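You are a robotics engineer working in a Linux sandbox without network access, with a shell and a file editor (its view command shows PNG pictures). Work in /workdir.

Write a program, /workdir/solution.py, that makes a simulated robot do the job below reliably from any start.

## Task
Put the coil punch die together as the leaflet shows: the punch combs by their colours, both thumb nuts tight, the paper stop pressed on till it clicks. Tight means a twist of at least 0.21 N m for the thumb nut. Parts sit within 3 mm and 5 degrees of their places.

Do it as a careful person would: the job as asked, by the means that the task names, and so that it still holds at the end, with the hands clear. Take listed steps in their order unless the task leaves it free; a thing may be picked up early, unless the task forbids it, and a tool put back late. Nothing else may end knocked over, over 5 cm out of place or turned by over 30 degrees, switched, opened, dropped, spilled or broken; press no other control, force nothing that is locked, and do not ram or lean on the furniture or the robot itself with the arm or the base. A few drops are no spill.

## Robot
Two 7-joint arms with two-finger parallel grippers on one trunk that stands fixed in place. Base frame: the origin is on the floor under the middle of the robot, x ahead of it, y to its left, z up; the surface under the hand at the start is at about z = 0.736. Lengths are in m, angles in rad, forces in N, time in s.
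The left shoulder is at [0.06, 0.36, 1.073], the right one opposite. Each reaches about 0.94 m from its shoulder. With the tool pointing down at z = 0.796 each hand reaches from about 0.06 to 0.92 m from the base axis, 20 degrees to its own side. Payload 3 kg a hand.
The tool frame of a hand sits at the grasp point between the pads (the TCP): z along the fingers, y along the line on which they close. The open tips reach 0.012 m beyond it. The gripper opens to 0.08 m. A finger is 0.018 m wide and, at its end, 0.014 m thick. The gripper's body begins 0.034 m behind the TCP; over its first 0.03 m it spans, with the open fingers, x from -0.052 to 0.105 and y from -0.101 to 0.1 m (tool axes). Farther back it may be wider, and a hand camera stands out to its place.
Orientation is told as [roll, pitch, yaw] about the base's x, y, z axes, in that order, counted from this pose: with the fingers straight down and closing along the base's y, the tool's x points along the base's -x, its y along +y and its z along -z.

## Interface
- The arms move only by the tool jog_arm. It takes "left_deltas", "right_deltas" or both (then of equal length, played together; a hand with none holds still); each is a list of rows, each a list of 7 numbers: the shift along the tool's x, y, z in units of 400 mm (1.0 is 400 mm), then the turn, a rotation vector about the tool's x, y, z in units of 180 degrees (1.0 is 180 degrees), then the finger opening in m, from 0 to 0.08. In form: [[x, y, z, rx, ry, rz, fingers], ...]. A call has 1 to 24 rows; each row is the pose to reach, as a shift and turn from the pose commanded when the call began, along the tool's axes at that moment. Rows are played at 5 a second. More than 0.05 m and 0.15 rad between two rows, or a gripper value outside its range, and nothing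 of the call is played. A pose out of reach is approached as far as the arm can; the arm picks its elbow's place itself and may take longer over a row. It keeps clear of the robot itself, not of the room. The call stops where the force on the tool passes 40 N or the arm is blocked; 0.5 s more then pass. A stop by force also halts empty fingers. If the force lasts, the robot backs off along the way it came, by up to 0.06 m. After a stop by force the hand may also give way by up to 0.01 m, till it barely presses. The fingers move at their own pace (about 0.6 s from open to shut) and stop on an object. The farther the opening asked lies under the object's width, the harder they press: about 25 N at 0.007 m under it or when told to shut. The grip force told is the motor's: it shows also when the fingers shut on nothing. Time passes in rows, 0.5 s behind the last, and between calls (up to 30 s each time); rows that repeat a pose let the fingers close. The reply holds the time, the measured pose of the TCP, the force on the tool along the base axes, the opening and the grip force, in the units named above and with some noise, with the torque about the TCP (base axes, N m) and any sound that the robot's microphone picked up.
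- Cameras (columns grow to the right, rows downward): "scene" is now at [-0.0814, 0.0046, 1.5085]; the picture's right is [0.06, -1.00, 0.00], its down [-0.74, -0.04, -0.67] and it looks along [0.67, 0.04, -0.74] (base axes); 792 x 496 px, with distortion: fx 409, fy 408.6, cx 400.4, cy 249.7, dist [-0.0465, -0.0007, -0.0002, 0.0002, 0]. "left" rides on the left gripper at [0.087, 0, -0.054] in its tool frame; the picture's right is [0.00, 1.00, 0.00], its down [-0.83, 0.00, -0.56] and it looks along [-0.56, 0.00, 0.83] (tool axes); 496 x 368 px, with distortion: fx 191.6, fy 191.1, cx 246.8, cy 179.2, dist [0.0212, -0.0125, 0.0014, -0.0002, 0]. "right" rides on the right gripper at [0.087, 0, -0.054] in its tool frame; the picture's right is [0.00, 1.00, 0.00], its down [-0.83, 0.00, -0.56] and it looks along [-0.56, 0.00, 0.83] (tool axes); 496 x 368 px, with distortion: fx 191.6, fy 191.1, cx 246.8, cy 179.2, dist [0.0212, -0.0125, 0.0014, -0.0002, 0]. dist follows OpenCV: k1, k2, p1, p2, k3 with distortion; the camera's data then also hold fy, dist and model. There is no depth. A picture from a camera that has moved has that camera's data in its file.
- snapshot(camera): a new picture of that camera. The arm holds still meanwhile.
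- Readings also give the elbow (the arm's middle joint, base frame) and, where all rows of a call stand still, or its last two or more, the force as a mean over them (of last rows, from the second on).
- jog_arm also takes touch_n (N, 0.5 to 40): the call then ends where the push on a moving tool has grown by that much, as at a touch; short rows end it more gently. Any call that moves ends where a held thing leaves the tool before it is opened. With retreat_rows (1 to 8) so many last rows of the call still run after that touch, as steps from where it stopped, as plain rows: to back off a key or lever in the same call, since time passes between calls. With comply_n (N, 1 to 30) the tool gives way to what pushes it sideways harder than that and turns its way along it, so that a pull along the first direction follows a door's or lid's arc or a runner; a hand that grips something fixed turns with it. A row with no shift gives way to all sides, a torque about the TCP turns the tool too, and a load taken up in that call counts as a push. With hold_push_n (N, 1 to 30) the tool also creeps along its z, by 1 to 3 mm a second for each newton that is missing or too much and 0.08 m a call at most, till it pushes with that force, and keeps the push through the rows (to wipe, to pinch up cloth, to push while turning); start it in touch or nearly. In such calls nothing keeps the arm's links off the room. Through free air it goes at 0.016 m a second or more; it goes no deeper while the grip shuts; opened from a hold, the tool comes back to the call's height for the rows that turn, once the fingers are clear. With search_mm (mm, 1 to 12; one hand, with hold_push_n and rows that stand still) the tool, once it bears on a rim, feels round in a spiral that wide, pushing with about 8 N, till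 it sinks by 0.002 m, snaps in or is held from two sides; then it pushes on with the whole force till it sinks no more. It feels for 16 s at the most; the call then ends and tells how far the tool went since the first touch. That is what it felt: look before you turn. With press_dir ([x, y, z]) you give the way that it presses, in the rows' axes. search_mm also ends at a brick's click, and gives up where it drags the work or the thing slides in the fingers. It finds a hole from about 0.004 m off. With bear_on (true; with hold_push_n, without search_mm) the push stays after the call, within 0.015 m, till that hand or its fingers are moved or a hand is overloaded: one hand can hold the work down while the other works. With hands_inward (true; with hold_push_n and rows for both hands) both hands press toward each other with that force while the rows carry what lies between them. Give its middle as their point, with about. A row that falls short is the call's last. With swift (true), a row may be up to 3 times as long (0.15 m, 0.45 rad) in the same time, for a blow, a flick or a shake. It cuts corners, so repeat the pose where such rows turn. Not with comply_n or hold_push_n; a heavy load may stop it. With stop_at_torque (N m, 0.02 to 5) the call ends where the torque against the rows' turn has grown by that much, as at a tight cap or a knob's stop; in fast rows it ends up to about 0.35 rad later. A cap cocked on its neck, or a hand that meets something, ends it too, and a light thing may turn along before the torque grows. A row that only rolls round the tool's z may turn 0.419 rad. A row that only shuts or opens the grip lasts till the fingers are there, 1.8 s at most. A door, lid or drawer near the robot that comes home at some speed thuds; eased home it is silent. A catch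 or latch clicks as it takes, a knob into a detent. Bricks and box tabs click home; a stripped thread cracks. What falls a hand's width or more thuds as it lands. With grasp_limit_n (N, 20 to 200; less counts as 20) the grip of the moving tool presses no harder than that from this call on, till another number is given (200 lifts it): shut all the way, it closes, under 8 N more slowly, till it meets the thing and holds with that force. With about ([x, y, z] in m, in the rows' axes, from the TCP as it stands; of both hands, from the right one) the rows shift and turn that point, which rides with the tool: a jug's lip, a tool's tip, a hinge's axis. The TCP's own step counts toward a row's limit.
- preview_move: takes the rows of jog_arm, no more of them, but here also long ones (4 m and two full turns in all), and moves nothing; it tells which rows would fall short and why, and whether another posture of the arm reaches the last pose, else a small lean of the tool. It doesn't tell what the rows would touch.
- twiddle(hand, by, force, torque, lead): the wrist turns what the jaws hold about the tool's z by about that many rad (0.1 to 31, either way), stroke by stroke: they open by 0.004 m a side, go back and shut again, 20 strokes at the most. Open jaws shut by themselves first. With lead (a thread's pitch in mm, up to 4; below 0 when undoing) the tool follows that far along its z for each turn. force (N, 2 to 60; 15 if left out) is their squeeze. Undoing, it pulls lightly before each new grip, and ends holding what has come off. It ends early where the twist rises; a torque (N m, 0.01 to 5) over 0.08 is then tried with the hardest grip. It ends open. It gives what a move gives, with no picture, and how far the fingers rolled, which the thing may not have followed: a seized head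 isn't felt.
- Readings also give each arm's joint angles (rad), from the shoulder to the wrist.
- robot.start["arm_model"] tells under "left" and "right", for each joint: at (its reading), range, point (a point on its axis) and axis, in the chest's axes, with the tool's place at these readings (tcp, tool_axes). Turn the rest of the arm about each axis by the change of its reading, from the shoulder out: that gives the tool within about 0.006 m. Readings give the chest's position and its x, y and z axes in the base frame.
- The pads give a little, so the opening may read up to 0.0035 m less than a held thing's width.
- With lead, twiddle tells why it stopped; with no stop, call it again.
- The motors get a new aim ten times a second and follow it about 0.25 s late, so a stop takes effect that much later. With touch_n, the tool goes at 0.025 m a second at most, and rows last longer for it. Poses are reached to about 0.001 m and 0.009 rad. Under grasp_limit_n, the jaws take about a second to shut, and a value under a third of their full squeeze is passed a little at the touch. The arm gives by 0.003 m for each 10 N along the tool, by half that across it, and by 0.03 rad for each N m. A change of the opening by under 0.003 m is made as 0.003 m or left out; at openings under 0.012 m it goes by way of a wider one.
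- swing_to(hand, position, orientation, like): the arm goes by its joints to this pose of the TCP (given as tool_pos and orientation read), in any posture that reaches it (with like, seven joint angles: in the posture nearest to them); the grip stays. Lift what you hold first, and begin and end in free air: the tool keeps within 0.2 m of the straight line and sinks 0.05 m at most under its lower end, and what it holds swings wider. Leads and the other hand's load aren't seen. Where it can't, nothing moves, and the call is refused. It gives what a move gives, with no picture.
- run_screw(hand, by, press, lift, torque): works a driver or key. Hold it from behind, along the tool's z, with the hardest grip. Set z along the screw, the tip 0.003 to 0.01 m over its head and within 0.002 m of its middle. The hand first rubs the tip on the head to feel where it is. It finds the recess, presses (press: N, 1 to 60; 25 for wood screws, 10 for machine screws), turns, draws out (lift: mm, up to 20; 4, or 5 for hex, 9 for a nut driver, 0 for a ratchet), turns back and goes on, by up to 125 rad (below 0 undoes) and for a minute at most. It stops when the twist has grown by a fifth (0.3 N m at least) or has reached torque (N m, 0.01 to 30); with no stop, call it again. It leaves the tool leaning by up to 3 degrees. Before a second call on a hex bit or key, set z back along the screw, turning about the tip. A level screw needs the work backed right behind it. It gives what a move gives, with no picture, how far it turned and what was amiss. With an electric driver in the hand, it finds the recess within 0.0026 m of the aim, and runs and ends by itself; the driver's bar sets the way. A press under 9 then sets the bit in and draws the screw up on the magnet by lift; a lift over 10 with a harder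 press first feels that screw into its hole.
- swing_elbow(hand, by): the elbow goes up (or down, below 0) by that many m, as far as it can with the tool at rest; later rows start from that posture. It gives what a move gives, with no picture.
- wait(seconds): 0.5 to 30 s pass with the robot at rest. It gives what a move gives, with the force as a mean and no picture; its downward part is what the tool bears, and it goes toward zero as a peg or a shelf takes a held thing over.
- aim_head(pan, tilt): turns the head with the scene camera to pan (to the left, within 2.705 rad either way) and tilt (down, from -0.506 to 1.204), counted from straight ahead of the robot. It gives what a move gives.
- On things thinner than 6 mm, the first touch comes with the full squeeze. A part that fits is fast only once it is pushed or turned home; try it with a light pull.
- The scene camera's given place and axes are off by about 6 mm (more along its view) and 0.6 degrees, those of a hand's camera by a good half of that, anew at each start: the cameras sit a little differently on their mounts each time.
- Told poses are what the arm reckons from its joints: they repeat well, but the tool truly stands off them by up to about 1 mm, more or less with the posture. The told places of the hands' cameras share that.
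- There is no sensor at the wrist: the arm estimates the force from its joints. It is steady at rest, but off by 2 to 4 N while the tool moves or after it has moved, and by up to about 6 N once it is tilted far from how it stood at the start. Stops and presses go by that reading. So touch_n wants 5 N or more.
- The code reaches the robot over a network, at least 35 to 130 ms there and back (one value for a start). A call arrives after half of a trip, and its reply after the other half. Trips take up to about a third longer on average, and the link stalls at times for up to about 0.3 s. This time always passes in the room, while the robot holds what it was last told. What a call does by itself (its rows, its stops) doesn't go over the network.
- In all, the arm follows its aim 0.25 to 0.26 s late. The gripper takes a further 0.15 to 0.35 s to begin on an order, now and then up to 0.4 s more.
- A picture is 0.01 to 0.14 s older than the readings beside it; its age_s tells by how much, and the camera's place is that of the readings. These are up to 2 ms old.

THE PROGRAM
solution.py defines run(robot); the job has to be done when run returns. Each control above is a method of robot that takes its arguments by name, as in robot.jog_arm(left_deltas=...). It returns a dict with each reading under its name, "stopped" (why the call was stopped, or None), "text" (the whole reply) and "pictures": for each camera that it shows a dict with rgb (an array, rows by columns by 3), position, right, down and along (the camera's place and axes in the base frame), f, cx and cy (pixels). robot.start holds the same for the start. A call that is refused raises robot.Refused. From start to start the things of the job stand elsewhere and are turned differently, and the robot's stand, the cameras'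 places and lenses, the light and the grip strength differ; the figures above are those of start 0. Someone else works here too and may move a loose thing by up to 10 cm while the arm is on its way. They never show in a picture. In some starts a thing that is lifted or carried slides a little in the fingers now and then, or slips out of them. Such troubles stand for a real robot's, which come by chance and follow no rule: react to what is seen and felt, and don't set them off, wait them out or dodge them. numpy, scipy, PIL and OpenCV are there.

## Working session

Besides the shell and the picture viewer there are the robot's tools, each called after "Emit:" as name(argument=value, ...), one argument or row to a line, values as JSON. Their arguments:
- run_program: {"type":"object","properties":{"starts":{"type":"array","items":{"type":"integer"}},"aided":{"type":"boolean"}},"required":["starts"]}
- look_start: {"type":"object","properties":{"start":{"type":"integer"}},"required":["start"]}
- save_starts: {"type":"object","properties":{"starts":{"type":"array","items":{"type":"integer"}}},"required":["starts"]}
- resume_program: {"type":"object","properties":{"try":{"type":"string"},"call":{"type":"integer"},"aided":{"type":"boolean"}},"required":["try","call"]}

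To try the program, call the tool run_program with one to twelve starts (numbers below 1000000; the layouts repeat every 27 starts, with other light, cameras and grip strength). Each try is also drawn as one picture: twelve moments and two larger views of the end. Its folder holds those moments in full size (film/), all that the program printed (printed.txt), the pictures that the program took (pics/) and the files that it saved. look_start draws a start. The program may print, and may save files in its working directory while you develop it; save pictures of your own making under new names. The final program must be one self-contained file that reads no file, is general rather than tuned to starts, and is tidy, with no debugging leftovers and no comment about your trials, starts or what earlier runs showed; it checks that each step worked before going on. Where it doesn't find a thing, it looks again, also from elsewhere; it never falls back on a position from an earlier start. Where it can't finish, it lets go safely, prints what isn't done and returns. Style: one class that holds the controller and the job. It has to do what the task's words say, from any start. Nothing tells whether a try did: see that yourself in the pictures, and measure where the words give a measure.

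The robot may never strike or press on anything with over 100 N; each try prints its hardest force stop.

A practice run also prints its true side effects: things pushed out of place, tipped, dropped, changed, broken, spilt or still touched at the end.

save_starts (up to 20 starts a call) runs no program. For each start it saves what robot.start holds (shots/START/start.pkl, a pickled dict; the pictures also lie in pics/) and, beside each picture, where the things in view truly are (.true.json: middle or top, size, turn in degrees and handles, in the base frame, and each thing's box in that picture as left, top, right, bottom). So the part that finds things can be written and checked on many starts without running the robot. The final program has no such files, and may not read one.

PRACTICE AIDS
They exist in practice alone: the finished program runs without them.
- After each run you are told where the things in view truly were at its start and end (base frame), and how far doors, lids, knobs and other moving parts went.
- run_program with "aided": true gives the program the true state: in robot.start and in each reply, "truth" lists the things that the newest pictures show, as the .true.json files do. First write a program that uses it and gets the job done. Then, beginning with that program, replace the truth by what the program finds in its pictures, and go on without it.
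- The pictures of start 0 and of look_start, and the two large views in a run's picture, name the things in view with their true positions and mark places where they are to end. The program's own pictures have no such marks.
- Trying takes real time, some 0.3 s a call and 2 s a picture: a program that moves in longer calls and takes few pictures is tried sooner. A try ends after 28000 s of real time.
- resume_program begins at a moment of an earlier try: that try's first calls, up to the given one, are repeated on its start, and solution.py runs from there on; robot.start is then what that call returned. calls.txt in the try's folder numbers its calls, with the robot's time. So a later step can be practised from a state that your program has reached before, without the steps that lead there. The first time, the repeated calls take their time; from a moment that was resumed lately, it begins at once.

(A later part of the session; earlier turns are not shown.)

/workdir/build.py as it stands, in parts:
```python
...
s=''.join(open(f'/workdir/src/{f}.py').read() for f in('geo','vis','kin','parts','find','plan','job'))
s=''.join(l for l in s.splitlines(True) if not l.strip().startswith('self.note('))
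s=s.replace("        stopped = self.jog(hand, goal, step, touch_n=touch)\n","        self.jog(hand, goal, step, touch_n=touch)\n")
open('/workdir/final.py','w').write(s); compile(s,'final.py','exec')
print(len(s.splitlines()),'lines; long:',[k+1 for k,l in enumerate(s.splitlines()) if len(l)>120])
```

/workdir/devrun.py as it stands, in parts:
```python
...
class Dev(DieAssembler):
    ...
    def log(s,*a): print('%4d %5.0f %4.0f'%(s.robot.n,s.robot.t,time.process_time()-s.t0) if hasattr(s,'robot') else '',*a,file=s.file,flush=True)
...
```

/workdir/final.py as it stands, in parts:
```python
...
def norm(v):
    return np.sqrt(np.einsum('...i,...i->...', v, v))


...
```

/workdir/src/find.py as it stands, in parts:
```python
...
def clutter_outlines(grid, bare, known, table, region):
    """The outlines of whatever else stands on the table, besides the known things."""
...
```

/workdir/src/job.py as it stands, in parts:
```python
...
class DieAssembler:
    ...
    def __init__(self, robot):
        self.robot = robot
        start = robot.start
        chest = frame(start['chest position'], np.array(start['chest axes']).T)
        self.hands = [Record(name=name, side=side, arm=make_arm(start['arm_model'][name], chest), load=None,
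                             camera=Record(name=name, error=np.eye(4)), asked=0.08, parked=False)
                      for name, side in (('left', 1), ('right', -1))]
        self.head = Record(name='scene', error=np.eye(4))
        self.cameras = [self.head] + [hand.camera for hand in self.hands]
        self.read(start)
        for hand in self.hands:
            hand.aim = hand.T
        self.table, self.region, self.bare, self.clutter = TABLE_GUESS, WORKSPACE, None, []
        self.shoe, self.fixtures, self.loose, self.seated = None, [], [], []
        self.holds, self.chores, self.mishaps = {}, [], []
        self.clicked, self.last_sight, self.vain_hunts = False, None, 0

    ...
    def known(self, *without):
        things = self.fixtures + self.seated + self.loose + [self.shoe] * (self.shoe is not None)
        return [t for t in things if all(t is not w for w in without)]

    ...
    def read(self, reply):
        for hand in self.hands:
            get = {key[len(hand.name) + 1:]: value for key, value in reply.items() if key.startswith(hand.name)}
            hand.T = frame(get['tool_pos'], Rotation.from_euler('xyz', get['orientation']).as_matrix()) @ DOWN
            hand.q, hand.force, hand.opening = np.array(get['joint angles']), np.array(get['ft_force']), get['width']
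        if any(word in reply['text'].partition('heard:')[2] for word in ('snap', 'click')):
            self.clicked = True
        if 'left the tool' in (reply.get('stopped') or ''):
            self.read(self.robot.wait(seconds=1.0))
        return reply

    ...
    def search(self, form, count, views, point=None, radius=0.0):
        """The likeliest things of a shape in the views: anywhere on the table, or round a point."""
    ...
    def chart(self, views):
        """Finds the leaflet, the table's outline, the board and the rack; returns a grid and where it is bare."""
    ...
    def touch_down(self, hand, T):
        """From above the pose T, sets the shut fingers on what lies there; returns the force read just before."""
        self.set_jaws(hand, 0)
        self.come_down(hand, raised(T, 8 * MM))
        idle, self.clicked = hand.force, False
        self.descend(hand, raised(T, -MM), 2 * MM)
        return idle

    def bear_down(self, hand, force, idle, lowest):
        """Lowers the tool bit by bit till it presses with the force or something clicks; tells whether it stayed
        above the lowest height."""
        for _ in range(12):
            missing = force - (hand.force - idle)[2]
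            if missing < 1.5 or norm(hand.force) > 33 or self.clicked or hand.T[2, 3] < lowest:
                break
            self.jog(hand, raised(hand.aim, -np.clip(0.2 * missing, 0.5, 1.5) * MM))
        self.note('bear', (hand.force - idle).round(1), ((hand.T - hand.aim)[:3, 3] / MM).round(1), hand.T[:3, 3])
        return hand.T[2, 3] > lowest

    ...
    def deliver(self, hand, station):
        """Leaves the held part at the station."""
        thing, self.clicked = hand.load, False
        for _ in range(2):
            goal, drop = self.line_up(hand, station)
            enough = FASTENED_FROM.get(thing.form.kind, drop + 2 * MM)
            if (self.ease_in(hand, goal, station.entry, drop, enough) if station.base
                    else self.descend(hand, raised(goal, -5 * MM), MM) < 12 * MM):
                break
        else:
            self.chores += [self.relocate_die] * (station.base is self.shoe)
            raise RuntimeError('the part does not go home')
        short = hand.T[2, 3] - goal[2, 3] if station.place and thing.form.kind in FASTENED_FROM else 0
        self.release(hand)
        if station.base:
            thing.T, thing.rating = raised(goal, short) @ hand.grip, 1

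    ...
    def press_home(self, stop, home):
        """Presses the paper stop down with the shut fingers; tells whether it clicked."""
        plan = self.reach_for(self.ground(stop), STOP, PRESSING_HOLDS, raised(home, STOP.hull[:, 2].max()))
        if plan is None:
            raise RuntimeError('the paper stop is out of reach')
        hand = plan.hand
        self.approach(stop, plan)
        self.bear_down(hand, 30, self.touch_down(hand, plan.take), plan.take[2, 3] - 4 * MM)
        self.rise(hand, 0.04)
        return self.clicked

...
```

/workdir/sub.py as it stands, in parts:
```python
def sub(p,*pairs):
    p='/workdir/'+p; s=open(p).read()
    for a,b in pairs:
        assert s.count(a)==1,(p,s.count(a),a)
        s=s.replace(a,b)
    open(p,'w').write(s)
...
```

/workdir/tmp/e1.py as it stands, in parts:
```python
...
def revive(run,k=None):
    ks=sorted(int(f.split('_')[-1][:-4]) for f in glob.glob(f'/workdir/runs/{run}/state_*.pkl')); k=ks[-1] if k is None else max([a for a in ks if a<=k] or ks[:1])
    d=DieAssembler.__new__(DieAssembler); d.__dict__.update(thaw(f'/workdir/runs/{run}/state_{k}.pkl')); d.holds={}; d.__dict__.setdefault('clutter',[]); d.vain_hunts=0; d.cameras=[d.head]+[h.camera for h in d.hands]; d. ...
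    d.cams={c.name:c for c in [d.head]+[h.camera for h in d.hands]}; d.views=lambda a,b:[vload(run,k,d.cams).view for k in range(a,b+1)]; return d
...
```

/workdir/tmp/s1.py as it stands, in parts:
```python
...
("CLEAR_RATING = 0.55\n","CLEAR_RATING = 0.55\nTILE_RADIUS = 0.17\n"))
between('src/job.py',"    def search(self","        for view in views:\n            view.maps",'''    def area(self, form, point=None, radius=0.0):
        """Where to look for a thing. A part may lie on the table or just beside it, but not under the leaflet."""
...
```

```bash
cd /workdir && cat src/find.py
```

```text
# ---------------------------------------------------------------- finding things

ANY = (-999, -998, 998, 999)
COLOURS = {  # hue, saturation and brightness: each counts fully between its middle numbers
    'green': ((122, 137, 153, 163), (0.15, 0.3, 1, 2), (0.1, 0.25, 0.85, 1.2)),
    'wood': ((8, 18, 44, 54), (0.22, 0.33, 0.62, 0.75), (0.2, 0.4, 9, 10)),
    'orange': ((7, 14, 25, 32), (0.48, 0.62, 1, 2), (0.15, 0.35, 9, 10)),
    'blue': ((204, 214, 240, 260), (0.3, 0.45, 1, 2), (0.15, 0.3, 9, 10)),
    'yellow': ((30, 39, 52, 65), (0.45, 0.75, 1, 2), (0.25, 0.5, 9, 10)),
    'red': ((-25, -10, 8, 15), (0.35, 0.52, 1, 2), (0.2, 0.4, 9, 10)),
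    'gold': ((27, 34, 48, 60), (0.45, 0.75, 1, 2), (0.25, 0.5, 9, 10)),
    'black': (ANY, (-1, 0, 0.35, 0.55), (-1, 0, 0.33, 0.55)),
    'slate': (ANY, (-1, 0, 0.2, 0.35), (0.05, 0.15, 0.55, 0.9)),
    'steel': (ANY, (-1, 0, 0.1, 0.22), (0.35, 0.6, 9, 10)),
    'white': (ANY, (-1, 0, 0.11, 0.2), (0.55, 0.85, 9, 10))}

SEARCH = {  # in mm: the grid's step, the radius that shows the colour, the radius tried, the heights of the middle
    'leaflet': (16, 70, 200, 135, 135), 'shoe': (6, 40, 130, 9, 9), 'plate': (4, 14, 115, 5, 30),
    'pan': (4, 10, 75, 8, 30), 'comb': (3, 5, 7, 7, 36), 'ring': (3, 9, 7, 2, 13), 'sleeve': (3, 7, 7, 9, 15),
    'nut': (3, 9, 8, 5, 16), 'stop': (3, 7, 10, 9, 19)}
SWEEP = {'leaflet': (4, 40), 'shoe': (2, 100), 'plate': (1.4, 60), 'pan': (1.4, 60)}
CLEAR_RATING = 0.55
TILE_RADIUS = 0.17
FIXTURES = ('leaflet', 'board', 'rack', 'shoe')


def likeness(view, colour):
    """A map of how much each pixel has the colour, with a second channel for where the picture is clear."""
    if colour not in view.maps:
        hsv = cv2.cvtColor(view.rgb, cv2.COLOR_RGB2HSV)
        hsv[..., 0] -= 360 * (hsv[..., 0] > 300)
        like = np.prod([np.interp(hsv[..., k], ends, (0, 1, 1, 0)) for k, ends in enumerate(COLOURS[colour])], 0)
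        view.maps[colour] = np.float32(np.dstack([like * view.clear, view.clear]))
    return view.maps[colour]


def colour_votes(views, colour, P, solids, plain=None):
    """How well each point shows the colour in the pictures where none of the solids hides it.

    plain tells for an eye and its rays which of them end on a backdrop that cannot mislead.
    """
    total = np.zeros((len(P), 2), np.float32)
    for view in views:
        eye = view.T[:3, 3]
        uv, C = project(view, P)
        inside = np.flatnonzero(in_picture(view, uv, C))
        if plain is None:
            inside = inside[~hidden(solids, P[inside], eye)]
        elif len(inside):
            coarse = pixel_grid(view, 4)
            ways = rays(view, coarse).reshape(-1, 3)
            depth = 2 * first_hits(solids, eye, eye + 2 * ways)
            depth = np.where(plain(eye, ways), depth, 0).reshape(coarse.shape[:2])
            inside = inside[norm(C[inside]) < depth[tuple(np.int32(uv[inside, ::-1] / 4 + 0.125).T)] + 3 * MM]
        total[inside] += sample(likeness(view, colour), uv[inside]) * np.minimum(0.3 / norm(C[inside]), 1)[:, None]
    return total[:, 0] / (total[:, 1] + 0.2)


def within(polygon, P):
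    """How far inside a convex, anticlockwise polygon the points lie."""
    along = unit(np.roll(polygon, -1, 0) - polygon)
    inward = np.c_[-along[:, 1], along[:, 0]]
    return (P[..., :2] @ inward.T - (polygon * inward).sum(1)).min(-1)


def grid_over(region, step):
    return np.stack(np.meshgrid(*[np.arange(a, b, step) for a, b in zip(region.min(0), region.max(0))], indexing='ij'), -1)


def bare_table(views, known, table, region):
    """The points of the region where the pictures show the bare table top, on a 5 mm grid."""
    grid = grid_over(region, 5 * MM)
    P = np.c_[grid.reshape(-1, 2), np.full(grid.size // 2, table)]
    solids, shoe = solids_of(known), next(t for t in known if t.form is SHOE)
    near = P[np.abs(norm(P - shoe.T[:3, 3]) - 0.15) < 0.03]
    for view in views:
        uv = project(view, near[~hidden(solids, near, view.T[:3, 3])])[0]
        tint = view.rgb / view.rgb.sum(-1, keepdims=True)
        seen = sample(tint, uv[sample(view.clear, uv) > 0.9])
        seen = seen[seen[:, 0] < 0.32]
        like = norm(tint - np.median(seen, 0)) < 0.028 if len(seen) > 80 else None
        view.maps['table'] = np.float32(np.dstack([view.clear * (like & (view.rgb.sum(-1) > 1.2)), view.clear])
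                                        if like is not None else np.zeros(tint.shape[:2] + (2,)))
    return grid, colour_votes(views, 'table', P, solids).reshape(grid.shape[:2]) > 0.45


def table_outline(grid, bare):
    """The corners of the outline round all larger stretches of bare table."""
    labels = cv2.connectedComponents(cv2.morphologyEx(np.uint8(bare), cv2.MORPH_OPEN, np.ones((4, 4))))[1]
    large = np.bincount(labels.ravel()) > 150
    hull = cv2.convexHull(np.float32(grid[large[labels] & (labels > 0)]))
    return cv2.approxPolyDP(hull, 4 * MM, True)[:, 0].astype(float)


def clutter_outlines(grid, bare, known, table, region):
    """The outlines of whatever else stands on the table, besides the known things."""
    apart = widened(height_map(solids_of(known), table), 25)[cells_of(grid)] < table + MM
    covered = cv2.morphologyEx(np.uint8(~bare & apart & (within(region, grid) > 0)), cv2.MORPH_CLOSE, np.ones((3, 3)))
    covered = cv2.morphologyEx(covered, cv2.MORPH_OPEN, np.ones((9, 9)))
    outlines = cv2.findContours(covered, cv2.RETR_EXTERNAL, cv2.CHAIN_APPROX_SIMPLE)[0]
    return [np.float32(grid[o[:, 0, 1], o[:, 0, 0]]) for o in outlines]


def colour_patches(form, views, known, table, area, count):
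    """Where the thing's colour shows most: for each patch, the places where the thing's middle may be."""
    step, core, tried, lowest, highest = np.array(SEARCH[form.kind]) * MM
    solids, ledge = solids_of(known), area.ledge
    grid = grid_over(area.bounds, step)
    floor = np.where(area.includes(grid), height_map(solids, table)[cells_of(grid)], np.float32(table + 1))
    misleading = solids_of([t for t in known if t.form.kind not in FIXTURES[1:]])
    beyond = 0.15 if form.kind in ('comb', 'ring', 'pan') else 0

    def plain(eye, ways):
        ends = eye + ways * (eye[2] - table) / np.maximum(-ways[:, 2:], 0.05)
        return (within(area.top, ends) > -beyond) & ~hidden(misleading, ends, eye, -2 * MM)

    if form.kind in FIXTURES:
        levels, fits = np.array([table + lowest]), (floor < table + 0.05)[None]
    else:
        near = np.ones((2 * round(min(form.radius, 0.06) * 0.7 / step) + 1,) * 2)
        levels = table + np.arange(lowest, ledge + (16 if form.radius < 0.05 else -6) * MM, 4 * MM)
        fits = ((levels[:, None, None] > cv2.erode(floor, np.ones((5, 5))) + MM)
                & (levels[:, None, None] < cv2.dilate(np.minimum(floor, table + ledge), near) + highest + 2 * MM))
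    P = np.stack(np.broadcast_arrays(grid[..., 0], grid[..., 1], levels[:, None, None]), -1)
    if form is LEAFLET:
        yield P[fits & (P[..., 0] > 0.7)]
        return
    votes = np.zeros(fits.shape, np.float32)
    votes[fits] = colour_votes(views, form.colour, P[fits], solids, plain)
    blurred = [np.array([cv2.GaussianBlur(v, (0, 0), width / step) for v in votes])
               for width in (0.6 * core, 1.2 * form.radius)]
    worth = (blurred[0] - (form.radius < 0.05) * blurred[1]) * fits
    for _ in range(count):
        peak = np.unravel_index(worth.argmax(), worth.shape)
        if worth[peak] < 0.08:
            return
        apart = norm((P - P[peak])[..., :2])
        least = (0.3 if form.kind in FIXTURES else 0.5) * worth[peak]
        patch = (apart <= tried) & (worth > least) & (np.abs(P[..., 2] - P[peak][2]) < 9 * MM)
        yield P[patch][np.argsort(-worth[patch])[:900]]
        worth[apart < max(tried, 1.6 * min(tried, 0.01))] = 0


def tiles_round(point, spots, middles):
    """Some of the middles, from a point outward, so that each of the spots lies near one."""
    covers, apart = norm(middles[:, None] - spots) < TILE_RADIUS, norm(spots - point)
    wanted = np.exp(-apart / TILE_RADIUS) * (apart > TILE_RADIUS)
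    yield point
    while (covers & (wanted > 0)).sum(1).max() > 3:
        best = (covers @ wanted).argmax()
        wanted[covers[best]] = 0
        yield middles[best]


def orientations(form, leaning):
    """The turns in which a thing is looked for: those in which it rests on a level surface, or any."""
    if form.kind in FIXTURES + ('plate', 'pan'):
        half = np.pi if form.kind in ('plate', 'pan') else 2 * np.pi
        rolls = {'pan': (np.pi / 2, np.pi, -np.pi / 2), 'plate': (-0.25, 0.25)}.get(form.kind, (0,)) if leaning else (0,)
        slopes = (-0.1, 0.1) * (leaning and form.kind not in FIXTURES)
        leans = [turn(X, a) for a in rolls] + [turn(Y, a) for a in slopes]
        headings = np.arange(*((-0.6, 0.6) if form.kind == 'leaflet' else (0, half)), 0.007 / form.radius)
        return np.array([turn(Z, a) @ lean for a in headings for lean in leans])
    last = 90 if form.kind in ('ring', 'sleeve') else 180
    out = []
    for tilt in np.radians(np.arange(0, last + 1, 18 if leaning else 90)):
        spins = [0] if form.kind != 'comb' else np.arange(0, 3.1, np.pi / (9 if leaning else 2 if tilt % np.pi else 15))
        headings = np.linspace(0, 2 * np.pi, max(1, round(np.sin(tilt) * (20 if leaning else 30))), endpoint=False)
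        out += [turn(Z, a) @ turn(Y, tilt) @ turn(Z, b) for a in headings for b in spins]
    return np.array(out)


def loose_belief(thing, shift=4.0):
    """A weak belief that a thing is where it was last seen; fixtures stay level."""
    if thing.form.kind in FIXTURES:
        return belief(thing.T, [5 * shift, 5 * shift, shift / 2], 0.001, 0.1)
    return belief(thing.T, shift, 0.2)


def rating(thing, views, solids):
    """How well the pictures bear a thing out, by its edges and its colour; 0 to 1."""
    body = thing.form.solids[0]
    inner = apply(thing.T, body[9:12] + (corners(body) - body[9:12]) * np.array([[[0.72]], [[0.55]]])).reshape(-1, 3)
    coloured = colour_votes(views, thing.form.colour, inner, solids).mean()
    return edge_agreement(thing.form, thing.T, views, solids)[0] * min(1, 0.35 + coloured)


def plausibility(thing, known, table):
    """How well a loose thing could rest at its pose, neither sunk into others nor afloat; 0 to 1."""
    P = apply(thing.T, np.vstack([thing.form.hull, thing.form.edges[:200, :3]]))
    gaps = distance(solids_of(known), P).min(0, initial=1.0)
    for slots in (placed(SLOTS, t.T) for t in known if t.form is BOARD):
        gaps[distance(slots, P).min(0) < 0] = 0
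    gap = np.minimum(gaps, P[:, 2] - table).min()
    return 1 / (1 + (max(-gap - 1.5 * MM, gap - 2.5 * MM, 0) / (5 * MM)) ** 2)


def hole_evidence(T, views, solids):
    """Above zero if the pictures show the paper stop's hole and groove where the pose puts them, else below."""
    total = 0.0
    for view, end in itertools.product(views, (-1, 1)):
        eye = apply(inv(T), view.T[:3, 3])
        side = np.array([apply(turn(Z, a), unit(eye * [1, 1, 0])) for a in np.linspace(-0.6, 0.6, 7)])
        face, groove = end * 19.6 * MM * Z, 10.1 * MM * side + end * 4 * MM * Z
        for mark, beside, squarely, gain in (
                (face[None], face + 7 * MM * spokes(8), end * unit(eye - face)[2], 1),
                (groove, np.vstack([groove + 2.5 * MM * Z, groove - 2.5 * MM * Z]), norm(unit(eye)[:2]) - 0.4, 8)):
            P = apply(T, np.vstack([mark, beside]))
            uv, C = project(view, P)
            shown = in_picture(view, uv, C) & ~hidden(np.vstack([solids, view.robot]), P, view.T[:3, 3])
            if squarely > 0.15 and shown.all():
                light = sample(view.rgb, uv).mean(-1)
                darker = 1 - light[:len(mark)].mean() / light[len(mark):].mean()
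                total -= end * np.clip(gain * darker - 0.15, -0.3, 0.8) * squarely * min(0.2 / norm(C[0]), 1.5)
    return total


def mouth_evidence(T, views, solids):
    """Above zero if the pictures show the pan's mouth where the pose puts it, below if on the opposite side."""
    mouth = Record(solids=PAN.solids, edges=PAN_MOUTH)
    sides = [edge_agreement(mouth, T @ turn(X, angle), views, solids) for angle in (0, np.pi)]
    return sum(sign * (share - 0.25) * count for sign, (share, count) in zip((1, -1), sides))


def best_views(views, point, solids, count):
    """The views that show most of what lies round a point."""
    around, worth = point + 8 * MM * spokes(6) + 3 * MM * Z, []
    for view in views:
        uv, C = project(view, around)
        shown = sample(view.clear, uv) * in_picture(view, uv, C) * ~hidden(solids, around, view.T[:3, 3])
        worth.append(shown.mean() * view.focal / norm(C[0]))
    return [views[k] for k in np.argsort(worth)[::-1][:count] if worth[k] > 0]


def look_alikes(form):
    """Steps from a pose to others that are easily mistaken for it."""
    quarter = [turn(Z, k * np.pi / 2) for k in (1, 2, 3)]
    over = [turn(axis, k * np.pi / 2) for axis in (X, Y) for k in (1, -1)] + [turn(X, np.pi)]
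    slid = {'plate': X * 6.2, 'pan': X * 5, 'leaflet': Y * 105}.get(form.kind)
    if slid is not None:
        return [frame(k * slid * MM) for k in (-2, -1, 1, 2)]
    if form.kind == 'comb':
        return quarter[:1] + over + [a @ quarter[0] for a in over]
    return {'shoe': quarter[1:2], 'sleeve': over[:3:2], 'ring': []}.get(form.kind, over)


def fitted(form, T, views, known, table):
    """A thing fitted to the pictures from this pose on, with its rating."""
    thing = Record(form=form, T=T, inspected=False)
    reaches = ((10, 7), (4, 3), (2, 1.5)) if form.kind in FIXTURES else ((4, 3), (2, 1.5))
    adjust([thing], [loose_belief(thing)], views, known, reaches if form.radius > 0.05 else ((3, 2, 1.5),))
    evidence = {'stop': hole_evidence, 'pan': mouth_evidence}.get(form.kind)
    if evidence and evidence(thing.T, views, solids_of(known)) < 0:
        thing.T = thing.T @ turn(X, np.pi)
    thing.rating = rating(thing, views, solids_of(known))
    if form.kind not in FIXTURES:
        thing.rating *= plausibility(thing, known, table)
    return thing


def in_doubt(thing):
    """Whether a part wants a closer look before it is handled. The paper stop's ends are told apart only from near."""
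    return not thing.inspected and thing.rating < (0.99 if thing.form is STOP else 0.58)


def best_rated(things):
    return max(things, key=lambda t: t.rating)


def polished(thing, views, known, table):
    """The thing in the pose that the pictures bear out best among those near it and those that look like it."""
    form, dice = thing.form, np.random.default_rng(0)
    for _ in range(4):
        poses = [thing.T @ step for step in look_alikes(form)]
        if thing.rating < CLEAR_RATING and form.kind not in FIXTURES:
            spread = np.r_[[2.5 * MM] * 3, [0.005 / form.radius] * 3]
            poses += [nudged(T, spread * dice.normal(size=6)) for T in [thing.T] * 8 + poses]
        best = best_rated([thing] + [fitted(form, T, views, known, table) for T in poses])
        thing, gain = best, best.rating - thing.rating
        if gain < 0.02:
            break
    return thing


def likeliest(form, places, views, known, table, leaning):
    """The pose at one of these places that the pictures bear out best, as a thing with its rating."""
    turns = orientations(form, leaning) @ frame(-form.solids[0, 9:12])
    if form is not LEAFLET:
        views = best_views(views, places[0], solids_of(known), 8 if form.kind in FIXTURES else 5)
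        places = places[:max(20, (250000 if leaning else 90000) // len(turns))]
    scores = sweep(form, turns, places, views, *SWEEP.get(form.kind, (1.0, 60)))
    found = []
    for _ in range(12 if leaning else 4):
        i, j = np.unravel_index(scores.argmax(), scores.shape)
        found.append(fitted(form, frame(places[i]) @ turns[j], views, known, table))
        alike = norm((turns[:, :3, :3] - turns[j, :3, :3]).reshape(-1, 9)) < min(0.02 / form.radius, 0.55)
        scores[np.ix_(norm(places - places[i]) < 2.5 * SEARCH[form.kind][0] * MM, alike)] = -1
    best = best_rated(found)
    return polished(best, views, known, table) if best.rating > (0.12 if leaning else 0.2) else best


def wooden_slab(form, views, known, table, region):
    """The board or the rack, found by the footprint that its wood leaves on the table."""
    grid = grid_over(region, 5 * MM)
    P = np.c_[grid.reshape(-1, 2), np.full(grid.size // 2, table + 10 * MM)]
    wood, bare = (colour_votes(views, colour, P, solids_of(known)).reshape(grid.shape[:2]) for colour in ('wood', 'table'))
    taken = height_map(solids_of([t for t in known if t.form.kind in FIXTURES]), table)[cells_of(grid)] > table + MM
    votes = np.float32(np.where(taken, -1, wood - bare) * (within(region, grid) > 0))
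    near = np.stack(np.meshgrid(*[np.arange(-42, 43) * 5 * MM] * 2, [0], indexing='ij'), -1)[:, :, 0]
    peaks = []
    for heading in np.radians(np.arange(0, 180, 4)):
        outside = (np.abs(apply(turn(Z, -heading), near))[..., :2] - form.solids[0, 12:14]).max(-1)
        kernel = np.select([outside < -0.03, outside < 0, outside < 0.02], [0.3, 1, -1], 0)
        score = cv2.filter2D(votes, -1, np.float32(kernel), borderType=cv2.BORDER_CONSTANT)
        for _ in range(2):
            place = grid[np.unravel_index(score.argmax(), score.shape)]
            peaks.append((score.max(), frame([*place, table]) @ turn(Z, heading)))
            score[norm(grid - place) < 0.15] = -np.inf
    found = []
    for _, T in sorted(peaks, key=lambda peak: -peak[0]):
        if len(found) < 3 and all(norm((T - t.T)[:3, 3]) > 0.12 for t in found):
            close = best_views(views, T[:3, 3] + 0.03 * Z, solids_of(known), 8)
            found.append(best_rated([fitted(form, T @ turn(Z, k * np.pi / 2), close, known, table)
                                     for k in range(4 if form is BOARD else 2)]))
    return best_rated(found)


def outline_patches(form, views, known, table, area, count):
    """Where the edges of a round thing show best, whatever its colour: first standing on an end, then lying."""
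    lying = [turn(Z, k * np.pi / 12) @ turn(Y, np.pi / 2) for k in range(12)]
    for turns, step in [([np.eye(4)], 2 * MM)] + [(lying, 2.5 * MM)] * (form.kind in ('stop', 'sleeve')):
        grid = grid_over(area.bounds, step)
        floor = cv2.erode(height_map(solids_of(known), table), np.ones((15, 15)))[cells_of(grid)]
        places = np.dstack([grid, floor - apply(turns[0], form.hull)[:, 2].min()])[area.includes(grid)]
        tiles, scores = np.floor(places[:, :2] / 0.08) @ [1, 100], np.zeros(len(places))
        for here in (tiles == tile for tile in np.unique(tiles)):
            close = best_views(views, places[here].mean(0) + 0.03 * Z, solids_of(known), 5)
            scores[here] = sweep(form, np.array(turns), places[here], close, 1.0).max(1)
        for _ in range(min(count, len(places))):
            apart = norm(places - places[scores.argmax()])
            yield places[apart < 5 * MM] + form.solids[0, 9:12]
            scores[apart < 0.015] = -1


def detect(form, count, views, known, table, area):
    """The likeliest things of this shape in the area, the best first.

    An area has bounds, a test which points it includes, the table's top, and the highest ledge that may bear the thing.
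    """
    patches, found = [], []

    def enough():
        return len(distinct([t for t in found if t.rating > CLEAR_RATING])) >= count

    for places in itertools.chain(colour_patches(form, views, known, table, area, count + 9),
                                  outline_patches(form, views, known, table, area, 5) if form.solids[0, 15] else ()):
        found.append(likeliest(form, places, views, known, table, False))
        patches.append(places)
        if enough():
            break
    promise = [thing.rating + 0.3 * (k <= count) for k, thing in enumerate(found)]
    for k in np.argsort(promise)[::-1][:count + 3]:
        if form.kind not in FIXTURES and found[k].rating < CLEAR_RATING and not enough():
            found.append(likeliest(form, patches[k], views, known, table, True))
    return distinct(found)


def distinct(things):
    """The things by their rating, without those that are a second guess at the same one."""
    things = sorted(things, key=lambda t: -t.rating)
    return [t for k, t in enumerate(things)
            if all(norm(t.T[:3, 3] - o.T[:3, 3]) > max(0.017, t.form.radius / 2) for o in things[:k])]
```

```bash
cd /workdir && cat sub.py && cat build.py && cat devrun.py && cat devsol.py && cat tmp/e1.py && cat tmp/p6.py
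```

```text
def sub(p,*pairs):
    p='/workdir/'+p; s=open(p).read()
    for a,b in pairs:
        assert s.count(a)==1,(p,s.count(a),a)
        s=s.replace(a,b)
    open(p,'w').write(s)
def between(p,a,b,new):
    p='/workdir/'+p; s=open(p).read(); i=s.index(a); j=s.index(b,i+1) if b else len(s)
    open(p,'w').write(s[:i]+new+s[j:])
# builds the self-contained program -> final.py
import re
s=''.join(open(f'/workdir/src/{f}.py').read() for f in('geo','vis','kin','parts','find','plan','job'))
s=''.join(l for l in s.splitlines(True) if not l.strip().startswith('self.note('))
s=s.replace("        stopped = self.jog(hand, goal, step, touch_n=touch)\n","        self.jog(hand, goal, step, touch_n=touch)\n")
open('/workdir/final.py','w').write(s); compile(s,'final.py','exec')
print(len(s.splitlines()),'lines; long:',[k+1 for k,l in enumerate(s.splitlines()) if len(l)>120])
exec(open('/workdir/dev.py').read())
import traceback,copy
class Counting:
    """numbers the robot's calls, keeps the last reply"""
    def __init__(s,robot,log): s.r=robot; s.n=0; s.start=robot.start; s.Refused=robot.Refused; s.last=robot.start; s.log=log; s.t=robot.start['time_s']
    def __getattr__(s,name):
        f=getattr(s.r,name)
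        def call(**kw):
            s.n+=1
            try: r=f(**kw)
            except s.r.Refused as e: s.log('REFUSED',name,str(e)[:200]); raise
            s.last=r; s.t=r.get('time_s',s.t)
            if name in('twiddle',) or r.get('stopped') or 'search_mm' in kw or 'microphone' in r['text'] or 'sound' in r['text'].lower():
                st=r.get('stopped') or ''
                x=' / '.join(l for l in r['text'].split('\n') if not l.startswith(('left_','right_','chest','time_s','head')) and 'joints allow' not in l and 'as much as was asked' not in l)
                if x or 'as much as was asked' not in st: s.log('  <%s>'%name,'' if 'as much as was asked' in st or st in x else st,x[:400])
            return r
        return call
def mmdeg(o): return '%s %s'%((o[:3]*1000).round(1),np.degrees(o[3:]).round(1))
def statekey(r): return '/workdir/states/%.0f_%s.pkl'%(r['time_s'],'_'.join('%.0f'%(a*100) for a in (*r['left_tool_pos'],*r['right_tool_pos'])))
class Dev(DieAssembler):
    def __init__(s,robot):
        s.file=open('log.txt','w'); s.k=0; s.t0=time.process_time()
        r=Counting(robot,s.log); s.resumed=robot.start['time_s']>0
        if not s.resumed: DieAssembler.__init__(s,r)
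        else:
            v=lambda f:np.array([float(a) for a in os.path.basename(f)[:-4].split('_')])
            f=min(glob.glob('/workdir/states/*.pkl'),key=lambda f:(np.abs(v(f)-v(statekey(robot.start))).sum(),-os.path.getmtime(f)))
            s.__dict__.update(thaw(f)); s.robot=r; s.holds={}; s.__dict__.setdefault('clutter',[]); s.vain_hunts=0; s.cameras=[s.head]+[h.camera for h in s.hands]; r.n=s.calls; s.resumed=True
            s.chores=[partial(getattr(s,n),*a) for n,a in s.chores]
    def log(s,*a): print('%4d %5.0f %4.0f'%(s.robot.n,s.robot.t,time.process_time()-s.t0) if hasattr(s,'robot') else '',*a,file=s.file,flush=True)
    def save(s):
        r=s.read(s.robot.wait(seconds=.5)); s.calls=s.robot.n
        d={k:v for k,v in s.__dict__.items() if k not in('robot','file','holds','t0','last_sight')}
        d['chores']=[(getattr(c,'func',c).__name__,getattr(c,'args',())) for c in s.chores]
        freeze(d,statekey(r)); freeze(d,'state_%d.pkl'%s.calls)
    def survey(s):
        if not s.resumed: DieAssembler.survey(s)
    def bring_within_reach(s):
        if not s.seated: s.save(); DieAssembler.bring_within_reach(s)
    def advance(s,p): s.save(); DieAssembler.advance(s,p)
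    def hunt(s,form,point): s.save(); s.log('HUNT',form.kind,point); DieAssembler.hunt(s,form,point)
    def confirm(s,t,p):
        DieAssembler.confirm(s,t,p)
    def assemble(s):
        try: DieAssembler.assemble(s); s.log('END',[p.name for st in STEPS for p in s.empty(st)])
        except Exception: s.log('CRASH',traceback.format_exc()[-900:])
    def snap(s,camera):
        v=DieAssembler.snap(s,camera); s.k+=1; v.k=s.k
        freeze(dict(picture=s.robot.last['pictures'][camera.name],camera=camera,robot=v.robot,known=s.known(),hands=s.hands,truth=s.robot.last.get('truth'),table=s.table,region=s.region),'v%03d.pkl'%s.k)
        return v
    def note(s,what,*a):
        if what in('pick','load','die','seat'):
            t,v,b=a[:3]; o=offset(b,t.T); R=(v.told@inv(LENS))[:3,:3] if what=='load' else s.shoe.T[:3,:3]
            s.log(' ',what,'v%d'%v.k,mmdeg(np.r_[o[:3]@R,o[3:]@R]),'r%.2f'%t.rating if what!='pick' else '',*['%.2f'%x for x in a[3:]])
            cv2.imwrite('n%03d_%s.jpg'%(v.k,what),draw(v,[(t.form,t.T)],size=480,pad=25,others=solids_of([o for o in s.known(t) if o.form is not t.form])))
        elif what=='down':
            h,aim,st=a; s.log('   down',((h.T-aim)[:3,3]@s.shoe.T[:3,:3]*1000).round(1),'F%.0f'%h.force[2],'w%.1f'%(h.opening*1000),'STOP' if st else '')
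        elif what=='plan':
            t,p=a; st=p.station
            s.log('PLAN',t.form.kind,t.form.colour,p.hand.name,'>','seat' if st.place else 'slot' if st.base else 'spot %s z%.0f'%(st.T[:2,3].round(2),st.T[2,2]),'c%.1f/%.1f w%.0f lean %.0f>%.0f drop %.0f'%(p.cost,p.total,p.width*1000,*[np.degrees(np.arccos(min(1,-T[2,2])))*np.sign(T[2,0]) for T in(p.take,p.leave)],p.drop*1000))
        elif what=='found':
            f,found,views=a; s.log(' found',f.kind,f.colour,'v%d-%d'%(min(v.k for v in views),max(v.k for v in views)) if views else 'NO VIEWS',*['%s %.2f'%((t.T[:3,3]-s.table*Z).round(3),t.rating) for t in found[:3] if t.rating>.2])
        elif what=='step': pass
        elif what=='route':
            h,st,fw=a
            if h.load and st:
                out=[]
                for x in (st,fw()):
                    P=forward(h.arm,np.vstack([np.linspace(c,d,12) for c,d in zip([h.q]+x,x)]))[0][:,:3,3]; w=within(s.region,P)
                    out.append('n%d in %.2f(%.2f,%.2f) top %.2f'%(len(x),w.min(),w[0],w[-1],P[:,2].max()-s.table))
                s.log('   route',out[0],'| was '+out[1] if out[0]!=out[1] else '')
        else: s.log(what,*a)
exec(open('/workdir/devrun.py').read())
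def run(robot):
    Dev(robot).assemble()
exec(open('/workdir/devrun.py').read())
def revive(run,k=None):
    ks=sorted(int(f.split('_')[-1][:-4]) for f in glob.glob(f'/workdir/runs/{run}/state_*.pkl')); k=ks[-1] if k is None else max([a for a in ks if a<=k] or ks[:1])
    d=DieAssembler.__new__(DieAssembler); d.__dict__.update(thaw(f'/workdir/runs/{run}/state_{k}.pkl')); d.holds={}; d.__dict__.setdefault('clutter',[]); d.vain_hunts=0; d.cameras=[d.head]+[h.camera for h in d.hands]; d.note=lambda *a:None
    d.cams={c.name:c for c in [d.head]+[h.camera for h in d.hands]}; d.views=lambda a,b:[vload(run,k,d.cams).view for k in range(a,b+1)]; return d
def tell(d,t): print(t.form.kind,t.form.colour,(t.T[:3,3]-d.table*Z).round(3),'z',t.T[:3,2].round(2),'x',t.T[:3,0].round(2),'r%.2f'%getattr(t,'rating',-1))
def hmap(d,c,r=130,k=2):
    g=d.ground(); i,j=cells_of(c); h=np.pad(g.heights-d.table,r)[i:i+2*r,j:j+2*r]
    return cv2.resize(cv2.applyColorMap(np.uint8(np.clip(h/.05,0,1)*255),cv2.COLORMAP_TURBO)[::-1,::-1],None,fx=k,fy=k,interpolation=0)
__name__='x'; exec(open('/workdir/tmp/p1.py').read())
def mock(s):
    hands,fix,parts,z=world(s); d=DieAssembler.__new__(DieAssembler); V=list(dataset(s,big[s]['E'])[0].values())
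    for t in parts: t.inspected=True; t.rating=1
    d.__dict__.update(hands=hands,table=z,shoe=fix[0],fixtures=[fix[3],fix[1],fix[2]],loose=parts,seated=[],holds={(f.kind,f.colour):H[id(f)] for f in ALL[4:]},mishaps=[],chores=[])
    grid,bare=bare_table(V,[fix[0],fix[3]],z,WORKSPACE); d.region=table_outline(grid,bare)
    filled = cv2.morphologyEx(np.uint8(bare), cv2.MORPH_CLOSE, np.ones((11, 11))); d.bare = grid[cv2.erode(filled, np.ones((9, 9))) > 0]
    d.line=''; d.clutter=clutter_outlines(grid,bare,d.known(),z,d.region)
    def transfer(t,p):
        st=p.station; t.T=pose_of(st); t.rating=1
        if st.place: d.forget(t); d.seated.append(Record(form=t.form,T=t.T,place=st.place))
        if not st.place or p.cost>2.5: d.line+=' %s%s>%s %.1f/%.1f w%.0f'%(t.form.kind[:2],p.hand.name[0].upper(),'seat' if st.place else 'slot' if st.base else 'spot',p.cost,p.total,p.width*1000)
    def note(*a): d.line+=' <'+' '.join(str(np.round(x,2) if isinstance(x,float) else x) for x in a)+'>'
    d.transfer=transfer; d.grasp=lambda t,p:None; d.haul=lambda p:None; d.drag=d.grasp; d.note=note
    return d
if sys.argv[0].endswith('p6.py'):
  S=[int(a) for a in sys.argv[2:]] or range(27)
  for s in S[int(sys.argv[1])::2]:
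    d=mock(s); t0=time.time()
    if not d.workable(frame(3*MM*X)@d.shoe.T):
        tow=d.plan_tow(); d.line+=' TOW %s'%(tow and (tow[0].leave-tow[0].take)[:2,3],)
        if tow: d.shoe.T=tow[1]
    t1=time.time()
    for places in STEPS:
        for _ in range(15):
            if not d.empty(places): break
            try: d.advance(d.empty(places))
            except RuntimeError as e:
                d.line+=' [%s: %s]'%([p.name for p in d.empty(places)],str(e)[:12]); break
        else: d.line+=' LOOP'
    print(s,'%.0f+%.0fs'%(t1-t0,time.time()-t1),d.line,flush=True)
```

```bash
cd /workdir && export OMP_NUM_THREADS=1 && python - <<'E'
from sub import *
sub('src/job.py',
("self.clicked, self.last_sight, self.vain_hunts = False, None, 0","self.clicks, self.last_sight, self.vain_hunts = 0, None, 0"),
("""        if any(word in reply['text'].partition('heard:')[2] for word in ('snap', 'click')):
            self.clicked = True
""","""        self.clicks += any(word in reply['text'].partition('heard:')[2] for word in ('snap', 'click'))
"""),
("        idle, self.clicked = hand.force, False\n","        idle = hand.force\n"),
("""        for _ in range(12):
            missing""","""        clicks = self.clicks
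        for _ in range(12):
            missing"""),
("or self.clicked or hand","or self.clicks > clicks or hand"),
("thing, self.clicked = hand.load, False","thing, self.clicks = hand.load, 0"),
("return self.clicked","return self.clicks > 0"))
sub('devrun.py',("s.vain_hunts=0;","s.vain_hunts=0; s.__dict__.setdefault('clicks',int(s.__dict__.get('clicked',0)));"))
sub('tmp/p6.py',("mishaps=[],chores=[]","mishaps=[],chores=[],vain_hunts=0"))
E
grep -n clicked src/*.py; python build.py; cat dev.py | head -70; cat lg sm; ls runs | tail -30
```

```text
src/job.py:722:        """Presses the paper stop down with the shut fingers; tells whether it clicked."""
2290 lines; long: [450, 467, 640, 710, 802, 949, 1157, 1160, 1769, 1872]
import pickle,glob,json,sys,os,time
for f in ('geo','vis','kin','parts','find','plan','job'):
    if os.path.exists(f'/workdir/src/{f}.py'): exec(compile(open(f'/workdir/src/{f}.py').read(),f'/workdir/src/{f}.py','exec'))
np.set_printoptions(precision=3,suppress=True,linewidth=180)
cv2.setNumThreads(1)
sys.path.insert(0,'/workdir')
from mont import mont
NONE=np.zeros((0,16))
def at(x,y,z,yaw): return frame(np.array([x,y,z])*MM)@turn(Z,np.radians(yaw))
def rundir(s): return '%03d_start%d'%(11+s//9,s)
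def load(s,n): return pickle.load(open(f'/workdir/runs/{rundir(s)}/snap_{n}.pkl','rb'))
def truth(s): return load(s,'scene')['truth']
def layout(s):
    d=[t for t in truth(s) if t['name']=='die plate'][0]
    return frame([*d['centre'][:2],d['centre'][2]-.027])@turn(Z,np.radians(d['yaw']+90))
def dataset(s,errors=None):
    st=pickle.load(open(f'/workdir/shots/{s}/start.pkl','rb'))
    chest=frame(st['chest position'],np.array(st['chest axes']).T)
    arms={n:make_arm(st['arm_model'][n],chest) for n in('left','right')}
    cams={n:Record(name=n,error=np.eye(4) if errors is None else errors[n]) for n in('left','right','scene')}
    out={}
    for n in ['r%d'%i for i in range(7)]+['l%d'%i for i in range(6)]+['scene']:
        if not os.path.exists(f'/workdir/runs/{rundir(s)}/snap_{n}.pkl'): continue
        r=load(s,n); cam,p=list(r['pictures'].items())[0]; S=r.get('state')
        rob=NONE if S is None else np.vstack([arm_solids(arms[h],np.array(S[h+'_joint angles']),frame(S[h+'_tool_pos'],Rotation.from_euler('xyz',S[h+'_orientation']).as_matrix())@DOWN,S[h+'_width']) for h in arms])
        out[n]=make_view(p,cams[cam],rob)
    return out,cams
def pic(v): return np.clip(v.rgb[...,::-1]*165,0,255).astype(np.uint8)
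def draw(v,items,k=4,pad=12,flip=True,others=NONE,size=None):
    pts=[project(v,apply(T,seen_edges(form,T,v,others)[0]))[0] for form,T in items]
    pts=np.vstack(pts)
    if not len(pts): return np.zeros((10,10,3),np.uint8)
    lo=np.maximum(pts.min(0)-pad,0).astype(int); hi=(pts.max(0)+pad).astype(int)
    c=np.ascontiguousarray(pic(v)[lo[1]:hi[1],lo[0]:hi[0]])
    if size: k=size/max(c.shape[:2])
    im=cv2.resize(c,None,fx=k,fy=k,interpolation=cv2.INTER_CUBIC)
    for q in np.round((pts-lo+.5)*k-.5).astype(int):
        im[max(q[1],0):q[1]+2,max(q[0],0):q[0]+2]=(255,0,255)
    return im[::-1,::-1].copy() if flip and v.camera.name!='scene' else im
def ortho(v,T,ur,vr,res,grid=10):
    u=np.arange(ur[0],ur[1],res); w=np.arange(vr[1],vr[0],-res)
    P=apply(T,np.stack([*np.meshgrid(u,w),np.zeros((len(w),len(u)))],-1)*MM)
    im=np.ascontiguousarray(sample(np.ascontiguousarray(pic(v)),project(v,P)[0],cv2.INTER_CUBIC))
    if grid:
        for k in range(int(np.ceil(ur[0]/grid)),int(ur[1]/grid)+1):
            c=int(round((k*grid-ur[0])/res))
            if c<im.shape[1]: im[::5,c]=(0,255,255); k%2 or cv2.putText(im,str(k*grid),(c+1,10),0,.35,(0,0,255))
        for k in range(int(np.ceil(vr[0]/grid)),int(vr[1]/grid)+1):
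            c=int(round((vr[1]-k*grid)/res))
            if c<im.shape[0]: im[c,::5]=(0,255,255); k%2 or cv2.putText(im,str(k*grid),(0,c-1),0,.35,(0,0,255))
    return im
def pfit(build,x0,sets,reaches=(3,2,2,1.5,1.5)):
    """build(x)->form ; sets: list of (T,views,others); fits the dims x with all poses free"""
    from scipy.spatial import cKDTree
    x=dict(x0); keys=list(x); Ts=[s[0] for s in sets]
    for reach in reaches:
        f=build(x); alt=[build({**x,k:x[k]+1e-3}) for k in keys]; n=len(keys)
        dP=[]
        for a in alt:
            dd,j=cKDTree(a.edges[:,:9]).query(f.edges[:,:9]); dP.append((a.edges[j,:3]-f.edges[:,:3])/1e-3*(dd<1e-4)[:,None])
        tree=cKDTree(f.edges[:,:6]); rows=[]
        for i,(_,views,others) in enumerate(sets):
            T=Ts[i]
            for v in views:
                P,D,W=seen_edges(f,T,v,others)
                if not len(P): continue
                j=tree.query(np.c_[P,D])[1]; Pw=apply(T,P); uv,nn,g=edge_normals(v,Pw,D@T[:3,:3].T); s,c=find_edges(v,uv,nn,reach)
                J=np.zeros((len(P),n+6*len(sets))); J[:,:n]=np.array([((d[j]@T[:3,:3].T)*g).sum(1) for d in dP]).T
                J[:,n+6*i:n+6*i+6]=np.c_[g*MM,np.cross(Pw-T[:3,3],g)*.01]; rows.append((J,s,c*W))
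        A,b,w=(np.concatenate(r) for r in zip(*rows)); d=np.zeros(A.shape[1])
#!/bin/bash
# usage: lg [run] ; prints the log compactly
d=${1:-$(ls -d /workdir/runs/* | tail -1)}; [ -d "$d" ] || d=$(ls -d /workdir/runs/$1 /workdir/runs/$1* 2>/dev/null| head -1)
sed -E 's/  */ /g; s/\[ /[/g; s/ \]/]/g; s/the (left|right) tool went since the first touch://; s/stopped in row [0-9]+ \((left|right) hand\)://; s/; the commanded pose is now the measured one/ (M)/' $d/log.txt
#!/bin/bash
# usage: sm NNN ; summary of all tries of a run
for d in /workdir/runs/$1*; do echo "== $(basename $d) plans $(grep -c PLAN $d/log.txt)"; /workdir/lg $d | grep -E -A0 'SETBACK|HUNT|NOT SEATED|END|REFUSED|SLIDE|DRAG' | grep -v '^--' | cut -c1-170 | head -${2:-12}; grep -A14 CRASH $d/log.txt | tail -7; done
022_start31
022_start32
022_start35
022_start36
022_start37
023_start6
024_start29
024_start33
024_start38
024_start44
024_start55
024_start63
025_start39
025_start40
025_start41
025_start42
025_start43
025_start59
025_start60
025_start62
026_start60
027_start60
028_start100
028_start102
028_start103
028_start105
028_start81
028_start83
028_start87
028_start99
```

```bash
cd /workdir && export OMP_NUM_THREADS=1 && nproc && cat > tmp/s1.py <<'E'
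exec(open('/workdir/tmp/e1.py').read())
import re
for run in sys.argv[1:]:
    d=revive(run,0); old=d.loose; t0=time.time()
    a,b=map(int,re.search(r'found nut \w+ v(\d+)-(\d+)',open(f'/workdir/runs/{run}/log.txt').read()).groups())
    views=d.views(a,b); d.loose=[]; d.chores=[]; d.clutter=[]
    grid,bare=d.chart(views)
    line=''
    for form in LOOSE_FORMS:
        count = sum(place.form is form for place in PLACES); t1=time.time()
        found = [t for t in d.search(form, count, views) if t.rating > 0.3]
        d.loose += found
        if form.kind != 'plate': d.clutter = clutter_outlines(grid, bare, d.known(), d.table, d.region)
        for t in found:
            m=[o for o in old if o.form is form and norm((o.T-t.T)[:3,3])<.004]
            if not m or t.rating<.55: line+=' %s%s %s %.2f;'%('' if m else 'NEW ',form.kind,(t.T[:3,3]-d.table*Z).round(3),t.rating)
        for o in old:
            if o.form is form and not any(norm((o.T-t.T)[:3,3])<.004 for t in found): line+=' GONE %s %s %.2f;'%(form.kind,(o.T[:3,3]-d.table*Z).round(3),o.rating)
        if len(found)<count: line+=' MISSING %s (%.0fs)'%(form.kind,time.time()-t1)
    print(run,'%.0fs'%(time.time()-t0),len(d.clutter),line,flush=True)
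E
timeout 570 python tmp/s1.py 028_start103 028_start105 028_start87
```

```text
1
028_start103 52s 2  NEW comb [ 0.816 -0.191  0.034] 0.53; comb [ 0.846 -0.27   0.036] 0.47; NEW stop [ 0.755 -0.31   0.011] 0.52; GONE stop [0.934 0.553 0.024] 0.36;
028_start105 55s 3  comb [ 0.75  -0.034  0.032] 0.49; comb [ 0.722 -0.251  0.033] 0.49; NEW stop [ 0.536 -0.305  0.011] 0.45; GONE stop [1.034 0.237 0.023] 0.57; nut [ 0.59  -0.296  0.013] 0.45;
028_start87 54s 2  comb [ 0.869 -0.183  0.032] 0.51; comb [ 0.822 -0.394  0.018] 0.55; sleeve [ 0.659 -0.456  0.011] 0.52;
```

```bash
cd /workdir && cp devsol.py solution.py && cp -r src old/src_ctx8a
```

```text
(no output)
```

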